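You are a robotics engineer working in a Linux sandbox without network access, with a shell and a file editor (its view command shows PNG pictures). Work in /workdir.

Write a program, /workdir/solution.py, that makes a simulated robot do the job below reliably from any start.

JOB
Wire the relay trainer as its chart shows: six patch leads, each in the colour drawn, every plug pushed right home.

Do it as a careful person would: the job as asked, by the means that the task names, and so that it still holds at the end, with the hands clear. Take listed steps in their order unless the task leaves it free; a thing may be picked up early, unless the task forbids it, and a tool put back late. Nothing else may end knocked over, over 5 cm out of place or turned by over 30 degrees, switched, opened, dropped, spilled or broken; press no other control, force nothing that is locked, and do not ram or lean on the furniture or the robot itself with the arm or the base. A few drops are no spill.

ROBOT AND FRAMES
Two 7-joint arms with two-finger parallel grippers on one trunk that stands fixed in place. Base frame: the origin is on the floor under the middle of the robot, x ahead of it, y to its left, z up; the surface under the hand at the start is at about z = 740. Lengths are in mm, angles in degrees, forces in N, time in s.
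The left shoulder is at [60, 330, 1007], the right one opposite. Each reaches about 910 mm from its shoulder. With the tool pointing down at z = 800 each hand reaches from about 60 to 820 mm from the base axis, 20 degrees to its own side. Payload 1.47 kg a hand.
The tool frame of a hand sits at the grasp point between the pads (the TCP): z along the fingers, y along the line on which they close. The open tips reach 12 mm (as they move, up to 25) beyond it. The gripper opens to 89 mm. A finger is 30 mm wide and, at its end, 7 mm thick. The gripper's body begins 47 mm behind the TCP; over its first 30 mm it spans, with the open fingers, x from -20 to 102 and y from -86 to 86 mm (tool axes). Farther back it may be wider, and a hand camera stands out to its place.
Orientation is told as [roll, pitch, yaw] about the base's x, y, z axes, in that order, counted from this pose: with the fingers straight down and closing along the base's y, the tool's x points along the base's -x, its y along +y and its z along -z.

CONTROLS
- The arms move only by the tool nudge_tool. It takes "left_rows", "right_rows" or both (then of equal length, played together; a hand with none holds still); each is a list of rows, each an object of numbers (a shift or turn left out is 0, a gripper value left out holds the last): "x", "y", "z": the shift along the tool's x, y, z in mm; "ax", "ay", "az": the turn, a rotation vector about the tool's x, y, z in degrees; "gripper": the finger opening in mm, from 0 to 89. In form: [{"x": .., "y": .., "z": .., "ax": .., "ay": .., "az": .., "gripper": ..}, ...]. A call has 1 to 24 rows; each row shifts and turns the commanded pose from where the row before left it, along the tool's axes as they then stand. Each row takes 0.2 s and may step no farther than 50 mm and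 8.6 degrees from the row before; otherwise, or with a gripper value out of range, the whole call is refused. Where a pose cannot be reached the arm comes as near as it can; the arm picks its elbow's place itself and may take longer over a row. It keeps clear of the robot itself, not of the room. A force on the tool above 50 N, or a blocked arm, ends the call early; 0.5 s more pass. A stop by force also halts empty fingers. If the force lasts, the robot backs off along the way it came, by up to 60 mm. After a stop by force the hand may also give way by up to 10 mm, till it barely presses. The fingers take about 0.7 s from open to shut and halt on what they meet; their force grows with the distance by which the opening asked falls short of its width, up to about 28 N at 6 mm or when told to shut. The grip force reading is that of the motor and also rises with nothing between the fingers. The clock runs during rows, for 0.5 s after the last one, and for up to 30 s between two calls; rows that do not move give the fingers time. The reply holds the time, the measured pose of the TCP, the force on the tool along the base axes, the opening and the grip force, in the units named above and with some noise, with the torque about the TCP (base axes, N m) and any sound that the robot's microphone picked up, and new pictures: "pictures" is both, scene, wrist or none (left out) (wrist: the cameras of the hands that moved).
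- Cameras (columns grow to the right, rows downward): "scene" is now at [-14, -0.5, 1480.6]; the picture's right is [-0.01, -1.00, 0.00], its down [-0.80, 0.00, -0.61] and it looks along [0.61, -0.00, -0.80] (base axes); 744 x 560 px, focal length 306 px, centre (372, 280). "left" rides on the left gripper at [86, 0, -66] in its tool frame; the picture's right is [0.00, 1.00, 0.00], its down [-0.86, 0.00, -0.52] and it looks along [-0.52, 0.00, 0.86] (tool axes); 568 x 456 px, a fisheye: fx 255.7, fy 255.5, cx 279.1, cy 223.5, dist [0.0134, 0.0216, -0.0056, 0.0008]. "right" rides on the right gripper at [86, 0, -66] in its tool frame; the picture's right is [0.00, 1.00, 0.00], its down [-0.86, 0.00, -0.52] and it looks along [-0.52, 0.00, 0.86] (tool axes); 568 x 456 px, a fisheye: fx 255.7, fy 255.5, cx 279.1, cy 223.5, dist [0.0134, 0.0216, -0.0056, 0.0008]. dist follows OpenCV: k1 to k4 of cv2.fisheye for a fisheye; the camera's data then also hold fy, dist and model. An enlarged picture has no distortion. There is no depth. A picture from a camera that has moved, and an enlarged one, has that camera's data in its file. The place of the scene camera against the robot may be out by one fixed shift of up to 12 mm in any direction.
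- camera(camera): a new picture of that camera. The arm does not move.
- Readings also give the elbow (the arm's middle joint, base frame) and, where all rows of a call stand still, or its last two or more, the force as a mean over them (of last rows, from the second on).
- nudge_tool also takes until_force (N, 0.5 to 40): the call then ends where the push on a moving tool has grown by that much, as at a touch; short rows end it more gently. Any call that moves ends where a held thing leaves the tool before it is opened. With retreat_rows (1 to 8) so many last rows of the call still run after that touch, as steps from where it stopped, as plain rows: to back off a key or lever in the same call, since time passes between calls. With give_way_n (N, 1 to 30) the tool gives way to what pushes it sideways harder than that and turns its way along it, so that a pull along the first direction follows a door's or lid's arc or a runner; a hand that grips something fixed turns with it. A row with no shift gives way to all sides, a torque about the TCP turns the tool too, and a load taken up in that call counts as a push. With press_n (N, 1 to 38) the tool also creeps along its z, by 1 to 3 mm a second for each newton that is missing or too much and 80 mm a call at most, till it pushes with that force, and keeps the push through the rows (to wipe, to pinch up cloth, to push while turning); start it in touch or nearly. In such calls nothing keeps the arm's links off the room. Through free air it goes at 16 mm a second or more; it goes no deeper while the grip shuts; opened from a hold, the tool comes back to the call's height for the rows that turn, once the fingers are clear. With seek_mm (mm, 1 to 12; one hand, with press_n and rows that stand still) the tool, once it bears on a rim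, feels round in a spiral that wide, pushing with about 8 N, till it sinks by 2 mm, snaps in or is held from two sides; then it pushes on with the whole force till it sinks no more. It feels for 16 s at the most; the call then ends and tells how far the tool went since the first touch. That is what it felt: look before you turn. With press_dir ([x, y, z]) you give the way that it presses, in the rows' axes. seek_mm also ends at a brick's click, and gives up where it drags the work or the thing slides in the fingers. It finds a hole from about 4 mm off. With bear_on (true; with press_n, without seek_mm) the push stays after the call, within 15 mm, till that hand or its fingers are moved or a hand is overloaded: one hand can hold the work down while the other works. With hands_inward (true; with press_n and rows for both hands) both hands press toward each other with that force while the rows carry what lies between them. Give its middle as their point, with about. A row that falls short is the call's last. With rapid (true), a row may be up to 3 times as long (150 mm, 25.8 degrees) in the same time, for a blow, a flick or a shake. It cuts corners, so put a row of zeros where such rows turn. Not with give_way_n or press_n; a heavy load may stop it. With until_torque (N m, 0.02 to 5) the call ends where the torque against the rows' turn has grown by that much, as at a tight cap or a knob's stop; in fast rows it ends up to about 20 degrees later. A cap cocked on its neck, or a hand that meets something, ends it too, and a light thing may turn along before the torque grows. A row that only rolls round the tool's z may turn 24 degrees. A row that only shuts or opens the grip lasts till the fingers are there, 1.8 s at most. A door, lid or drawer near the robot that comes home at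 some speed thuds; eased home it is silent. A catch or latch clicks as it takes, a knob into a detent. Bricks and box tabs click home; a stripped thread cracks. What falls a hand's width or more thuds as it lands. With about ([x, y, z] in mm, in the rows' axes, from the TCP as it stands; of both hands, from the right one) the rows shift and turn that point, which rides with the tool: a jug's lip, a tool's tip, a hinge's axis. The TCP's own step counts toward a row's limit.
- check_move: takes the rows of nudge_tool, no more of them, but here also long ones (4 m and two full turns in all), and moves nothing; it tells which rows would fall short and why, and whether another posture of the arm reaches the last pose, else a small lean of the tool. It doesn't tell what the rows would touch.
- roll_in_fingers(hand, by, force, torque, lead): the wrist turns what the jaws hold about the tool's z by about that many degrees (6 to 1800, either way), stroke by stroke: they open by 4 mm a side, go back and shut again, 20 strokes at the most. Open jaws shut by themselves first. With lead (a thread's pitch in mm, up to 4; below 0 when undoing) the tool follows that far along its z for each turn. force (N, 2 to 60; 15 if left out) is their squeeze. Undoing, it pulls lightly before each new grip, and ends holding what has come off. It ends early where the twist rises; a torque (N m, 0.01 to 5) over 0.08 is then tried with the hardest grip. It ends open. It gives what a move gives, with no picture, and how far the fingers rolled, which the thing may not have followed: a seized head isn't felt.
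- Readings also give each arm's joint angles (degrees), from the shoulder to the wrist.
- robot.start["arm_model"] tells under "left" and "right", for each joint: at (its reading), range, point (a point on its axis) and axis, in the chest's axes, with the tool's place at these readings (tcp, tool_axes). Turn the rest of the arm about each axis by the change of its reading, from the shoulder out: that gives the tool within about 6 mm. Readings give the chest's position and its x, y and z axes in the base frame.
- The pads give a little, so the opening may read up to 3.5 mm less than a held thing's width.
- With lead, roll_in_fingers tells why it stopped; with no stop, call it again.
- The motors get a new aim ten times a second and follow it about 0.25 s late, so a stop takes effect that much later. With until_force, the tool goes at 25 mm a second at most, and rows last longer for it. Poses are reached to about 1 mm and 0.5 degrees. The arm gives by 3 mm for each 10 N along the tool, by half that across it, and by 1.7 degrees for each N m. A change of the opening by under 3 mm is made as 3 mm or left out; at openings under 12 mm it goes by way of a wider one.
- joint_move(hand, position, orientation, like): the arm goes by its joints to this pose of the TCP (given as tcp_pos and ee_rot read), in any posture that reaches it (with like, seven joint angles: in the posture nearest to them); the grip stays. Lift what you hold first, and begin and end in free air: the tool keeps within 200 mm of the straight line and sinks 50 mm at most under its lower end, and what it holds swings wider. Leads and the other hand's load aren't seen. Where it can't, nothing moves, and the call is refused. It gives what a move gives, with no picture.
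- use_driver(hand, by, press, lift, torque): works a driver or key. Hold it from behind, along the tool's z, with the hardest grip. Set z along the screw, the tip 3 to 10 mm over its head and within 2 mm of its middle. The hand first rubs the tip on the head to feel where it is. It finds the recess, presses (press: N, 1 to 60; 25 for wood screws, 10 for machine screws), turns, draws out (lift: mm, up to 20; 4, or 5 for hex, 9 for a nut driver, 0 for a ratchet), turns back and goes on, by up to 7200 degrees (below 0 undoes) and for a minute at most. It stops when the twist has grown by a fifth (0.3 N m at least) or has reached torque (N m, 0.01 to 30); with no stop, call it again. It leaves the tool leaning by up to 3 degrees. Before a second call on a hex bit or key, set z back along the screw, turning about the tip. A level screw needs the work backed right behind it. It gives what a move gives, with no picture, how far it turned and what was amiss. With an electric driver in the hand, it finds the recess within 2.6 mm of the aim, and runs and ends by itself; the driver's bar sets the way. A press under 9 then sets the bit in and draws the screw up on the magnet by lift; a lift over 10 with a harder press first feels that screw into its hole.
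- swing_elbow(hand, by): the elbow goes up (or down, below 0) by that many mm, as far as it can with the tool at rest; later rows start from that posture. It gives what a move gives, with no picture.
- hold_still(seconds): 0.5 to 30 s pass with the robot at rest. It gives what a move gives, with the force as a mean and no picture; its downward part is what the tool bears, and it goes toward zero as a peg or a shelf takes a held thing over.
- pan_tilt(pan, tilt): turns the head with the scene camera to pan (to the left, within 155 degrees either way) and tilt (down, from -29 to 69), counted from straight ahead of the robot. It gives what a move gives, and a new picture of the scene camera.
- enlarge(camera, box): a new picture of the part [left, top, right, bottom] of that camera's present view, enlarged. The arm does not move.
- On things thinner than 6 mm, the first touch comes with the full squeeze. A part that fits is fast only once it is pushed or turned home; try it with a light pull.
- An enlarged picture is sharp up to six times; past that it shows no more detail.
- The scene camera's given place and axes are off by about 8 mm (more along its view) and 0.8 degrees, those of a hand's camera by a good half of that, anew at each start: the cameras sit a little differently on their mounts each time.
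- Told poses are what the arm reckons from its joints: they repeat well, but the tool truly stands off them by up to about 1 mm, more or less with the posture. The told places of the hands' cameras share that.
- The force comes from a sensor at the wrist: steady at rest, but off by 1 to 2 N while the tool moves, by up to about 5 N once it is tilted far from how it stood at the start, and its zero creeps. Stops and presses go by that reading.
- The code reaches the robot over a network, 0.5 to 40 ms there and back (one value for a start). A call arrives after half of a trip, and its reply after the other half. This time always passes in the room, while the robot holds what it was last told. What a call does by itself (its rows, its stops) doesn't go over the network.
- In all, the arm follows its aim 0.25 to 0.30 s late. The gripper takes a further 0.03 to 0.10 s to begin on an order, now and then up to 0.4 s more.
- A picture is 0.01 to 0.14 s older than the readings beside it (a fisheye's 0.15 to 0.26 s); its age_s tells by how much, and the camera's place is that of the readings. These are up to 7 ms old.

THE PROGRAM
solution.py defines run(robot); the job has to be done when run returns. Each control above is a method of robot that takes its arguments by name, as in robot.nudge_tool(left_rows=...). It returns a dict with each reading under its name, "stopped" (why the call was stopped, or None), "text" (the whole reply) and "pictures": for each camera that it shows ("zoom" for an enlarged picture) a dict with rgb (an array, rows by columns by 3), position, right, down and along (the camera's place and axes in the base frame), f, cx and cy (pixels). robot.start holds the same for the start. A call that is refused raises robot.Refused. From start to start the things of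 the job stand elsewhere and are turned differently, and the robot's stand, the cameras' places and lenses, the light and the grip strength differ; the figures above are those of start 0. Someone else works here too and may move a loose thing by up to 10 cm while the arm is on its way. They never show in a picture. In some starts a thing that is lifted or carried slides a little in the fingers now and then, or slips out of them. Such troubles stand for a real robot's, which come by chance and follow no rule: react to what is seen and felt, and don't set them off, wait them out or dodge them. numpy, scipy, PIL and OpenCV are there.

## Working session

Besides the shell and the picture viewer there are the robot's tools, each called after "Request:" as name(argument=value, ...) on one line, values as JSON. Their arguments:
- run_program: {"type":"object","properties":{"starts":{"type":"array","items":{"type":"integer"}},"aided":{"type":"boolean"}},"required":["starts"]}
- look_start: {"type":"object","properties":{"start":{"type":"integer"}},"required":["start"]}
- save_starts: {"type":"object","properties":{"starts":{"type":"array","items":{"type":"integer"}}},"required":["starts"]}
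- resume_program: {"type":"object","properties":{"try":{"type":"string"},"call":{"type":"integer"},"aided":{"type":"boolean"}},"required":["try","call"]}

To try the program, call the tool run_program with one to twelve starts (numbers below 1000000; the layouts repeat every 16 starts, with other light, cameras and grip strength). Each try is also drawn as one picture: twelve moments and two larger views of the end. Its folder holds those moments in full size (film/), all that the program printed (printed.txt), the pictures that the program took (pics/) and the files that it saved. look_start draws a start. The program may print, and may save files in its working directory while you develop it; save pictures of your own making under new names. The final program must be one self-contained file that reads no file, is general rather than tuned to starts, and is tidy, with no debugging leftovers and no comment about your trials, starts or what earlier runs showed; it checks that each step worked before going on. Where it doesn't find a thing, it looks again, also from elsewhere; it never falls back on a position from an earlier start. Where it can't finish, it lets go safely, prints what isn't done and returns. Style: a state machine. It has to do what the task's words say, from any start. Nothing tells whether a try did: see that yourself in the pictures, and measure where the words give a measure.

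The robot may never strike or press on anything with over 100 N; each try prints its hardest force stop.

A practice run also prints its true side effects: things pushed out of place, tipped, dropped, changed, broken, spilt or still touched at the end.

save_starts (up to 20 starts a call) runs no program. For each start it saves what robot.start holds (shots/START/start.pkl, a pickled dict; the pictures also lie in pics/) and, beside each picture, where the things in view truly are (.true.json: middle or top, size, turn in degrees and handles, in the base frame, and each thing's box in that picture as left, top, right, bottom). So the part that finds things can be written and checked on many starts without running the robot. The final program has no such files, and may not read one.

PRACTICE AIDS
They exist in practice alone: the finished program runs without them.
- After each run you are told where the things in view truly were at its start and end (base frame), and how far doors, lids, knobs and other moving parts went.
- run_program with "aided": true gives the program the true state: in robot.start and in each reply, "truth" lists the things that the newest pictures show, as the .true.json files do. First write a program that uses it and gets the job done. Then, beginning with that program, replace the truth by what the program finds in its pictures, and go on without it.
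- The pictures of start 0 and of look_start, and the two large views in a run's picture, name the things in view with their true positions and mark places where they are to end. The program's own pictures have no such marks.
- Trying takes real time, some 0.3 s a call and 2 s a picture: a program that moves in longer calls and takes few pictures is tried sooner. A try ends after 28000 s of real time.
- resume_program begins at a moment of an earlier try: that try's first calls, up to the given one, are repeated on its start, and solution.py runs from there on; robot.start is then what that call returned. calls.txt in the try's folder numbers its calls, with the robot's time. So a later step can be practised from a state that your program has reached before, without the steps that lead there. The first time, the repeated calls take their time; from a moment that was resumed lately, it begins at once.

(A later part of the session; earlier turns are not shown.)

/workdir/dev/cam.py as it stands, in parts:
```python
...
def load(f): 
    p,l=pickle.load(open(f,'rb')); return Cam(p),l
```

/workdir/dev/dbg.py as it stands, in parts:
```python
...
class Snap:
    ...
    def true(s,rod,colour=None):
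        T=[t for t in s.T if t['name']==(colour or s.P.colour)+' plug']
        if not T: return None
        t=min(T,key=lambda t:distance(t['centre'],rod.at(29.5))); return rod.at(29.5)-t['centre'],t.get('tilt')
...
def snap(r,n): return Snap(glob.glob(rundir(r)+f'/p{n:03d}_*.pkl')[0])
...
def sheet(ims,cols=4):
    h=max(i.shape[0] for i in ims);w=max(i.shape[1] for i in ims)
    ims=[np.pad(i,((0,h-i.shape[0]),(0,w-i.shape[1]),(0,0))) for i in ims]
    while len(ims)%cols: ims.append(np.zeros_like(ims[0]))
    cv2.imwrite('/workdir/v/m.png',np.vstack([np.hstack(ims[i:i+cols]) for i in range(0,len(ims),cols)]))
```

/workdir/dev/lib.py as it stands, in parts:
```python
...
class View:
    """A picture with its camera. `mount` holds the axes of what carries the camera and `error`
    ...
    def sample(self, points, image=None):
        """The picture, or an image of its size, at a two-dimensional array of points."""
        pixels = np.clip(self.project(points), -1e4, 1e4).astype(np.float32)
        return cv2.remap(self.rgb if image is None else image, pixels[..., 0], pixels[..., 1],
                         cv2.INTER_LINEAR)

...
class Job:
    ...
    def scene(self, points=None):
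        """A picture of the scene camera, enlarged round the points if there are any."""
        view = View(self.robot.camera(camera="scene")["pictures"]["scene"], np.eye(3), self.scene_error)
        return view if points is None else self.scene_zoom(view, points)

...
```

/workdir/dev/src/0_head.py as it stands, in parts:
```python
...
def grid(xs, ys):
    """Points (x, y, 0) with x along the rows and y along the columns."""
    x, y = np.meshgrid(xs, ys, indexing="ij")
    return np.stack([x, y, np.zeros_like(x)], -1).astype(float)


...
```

View /workdir/runs/014_start0/film/09_390s.png

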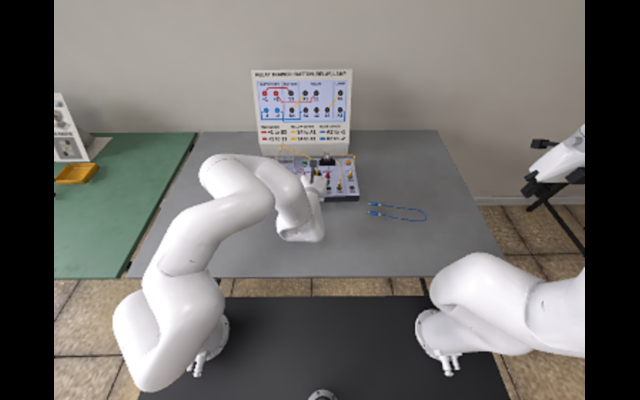

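```bash
cd /workdir/dev; ls ../runs/014*/*.pkl | tail -32 | xargs -n1 basename | tr '\n' ' '; cat > u5.py <<'E'
from dbg import *
ims=[]
for n in (230,250,279,304):
    s=snap('014',n); im=s.view.rgb[...,::-1]; ims.append(cv2.resize(im,None,fx=1.3,fy=1.3))
sheet(ims,2)
E
python3 u5.py
```

```text
p168_aim.pkl p183_find_plug.pkl p185_pinch_plug.pkl p193_aim.pkl p194_aim.pkl p215_find_plug.pkl p217_find_plug.pkl p219_pinch_plug.pkl p230_aim.pkl p231_aim.pkl p250_aim.pkl p251_aim.pkl p268_find_plug.pkl p270_pinch_plug.pkl p279_aim.pkl p280_aim.pkl p304_find_plug.pkl p306_search_plug.pkl p307_search_plug.pkl p308_search_plug.pkl p309_search_plug.pkl p310_search_plug.pkl p311_search_plug.pkl p312_search_plug.pkl p313_search_plug.pkl p314_search_plug.pkl p315_search_plug.pkl p316_search_plug.pkl p317_search_plug.pkl p318_search_plug.pkl p319_search_plug.pkl p320_search_plug.pkl 
```

View /workdir/v/m.png

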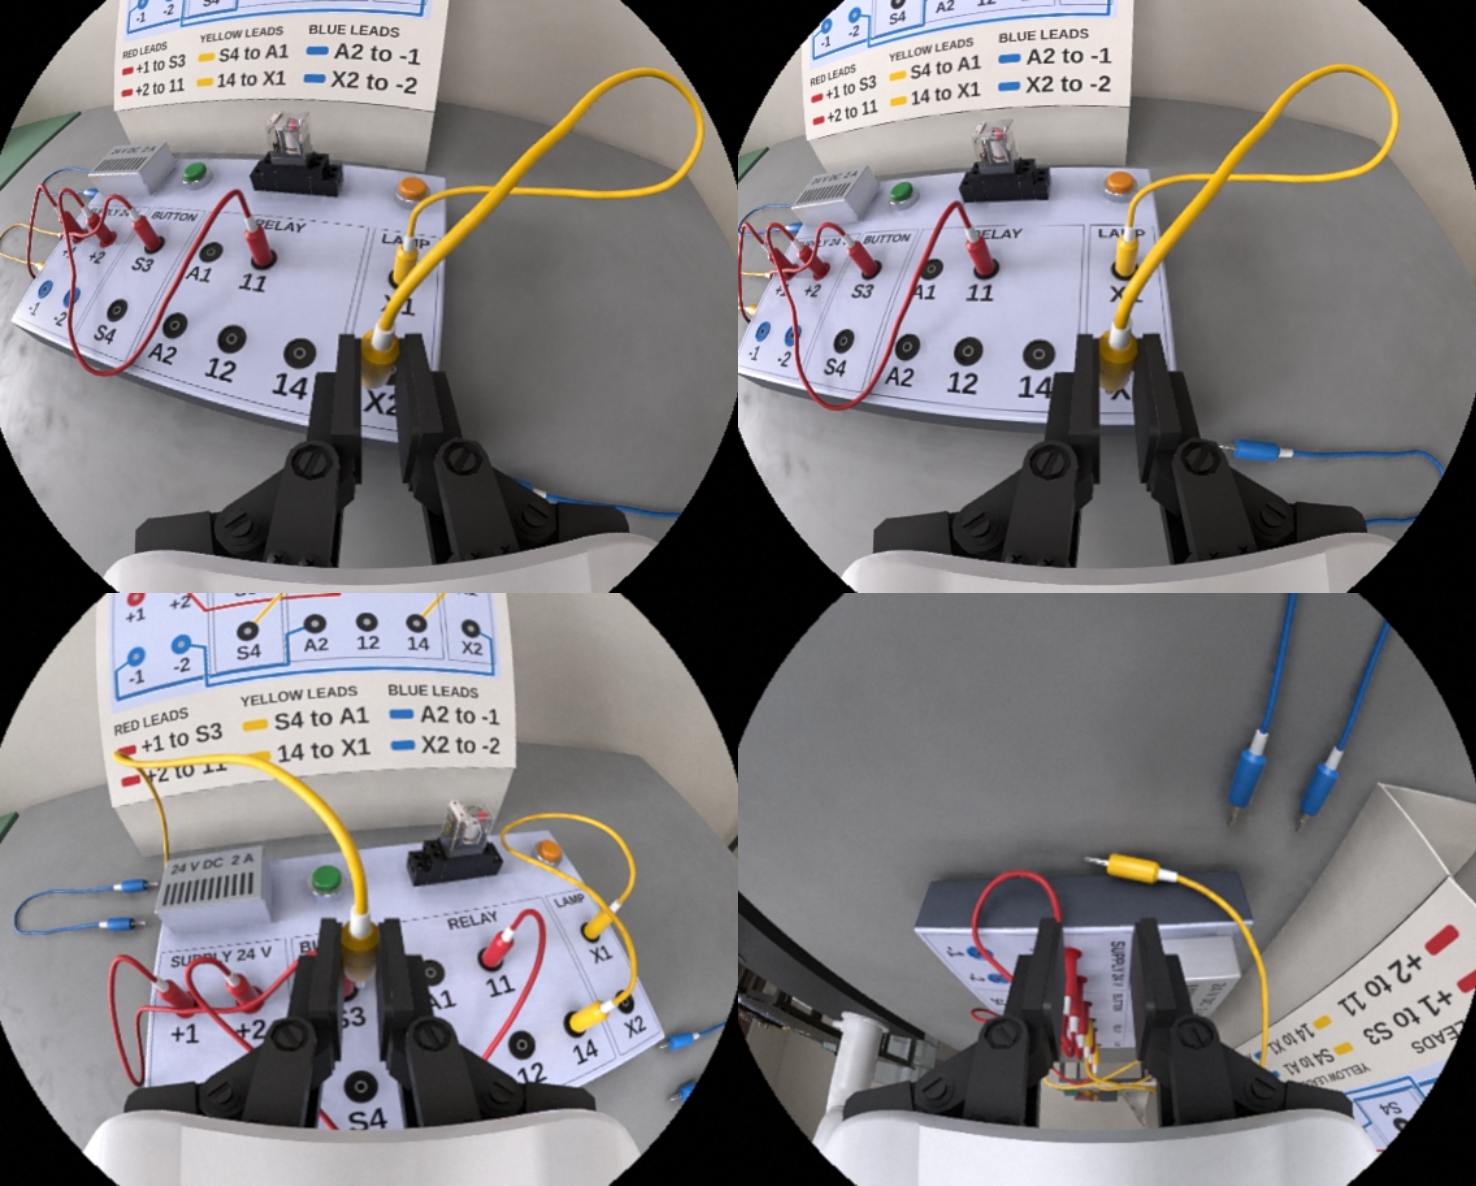

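```bash
cd /workdir/dev; python3 - <<'E'
import json,glob,pickle
from dbg import *
d=json.load(open(glob.glob('/workdir/shots/0/pics/*scene.true.json')[0]))
T=d['things'] if isinstance(d,dict) else d
for t in T: 
    if 'plug' not in t['name'] and 'lead' not in t['name']: print(t)
ims=[]
for k in range(16):
    st=pickle.load(open(f'/workdir/shots/{k}/start.pkl','rb'))
    v=View(st['pictures']['scene'],np.eye(3),np.zeros(6))
    P=grid(np.arange(1250,150,-4),np.arange(900,-900,-4))+[0,0,740]
    im=v.sample(P)[...,::-1].copy()
    for x in (300,400,1000): cv2.line(im,(0,(1250-x)//4),(450,(1250-x)//4),(0,255,0),1)
    for y in (-500,500): cv2.line(im,((900-y)//4,0),((900-y)//4,275),(0,255,0),1)
    ims.append(im)
sheet(ims,4)
E
```

```text
(no output)
```

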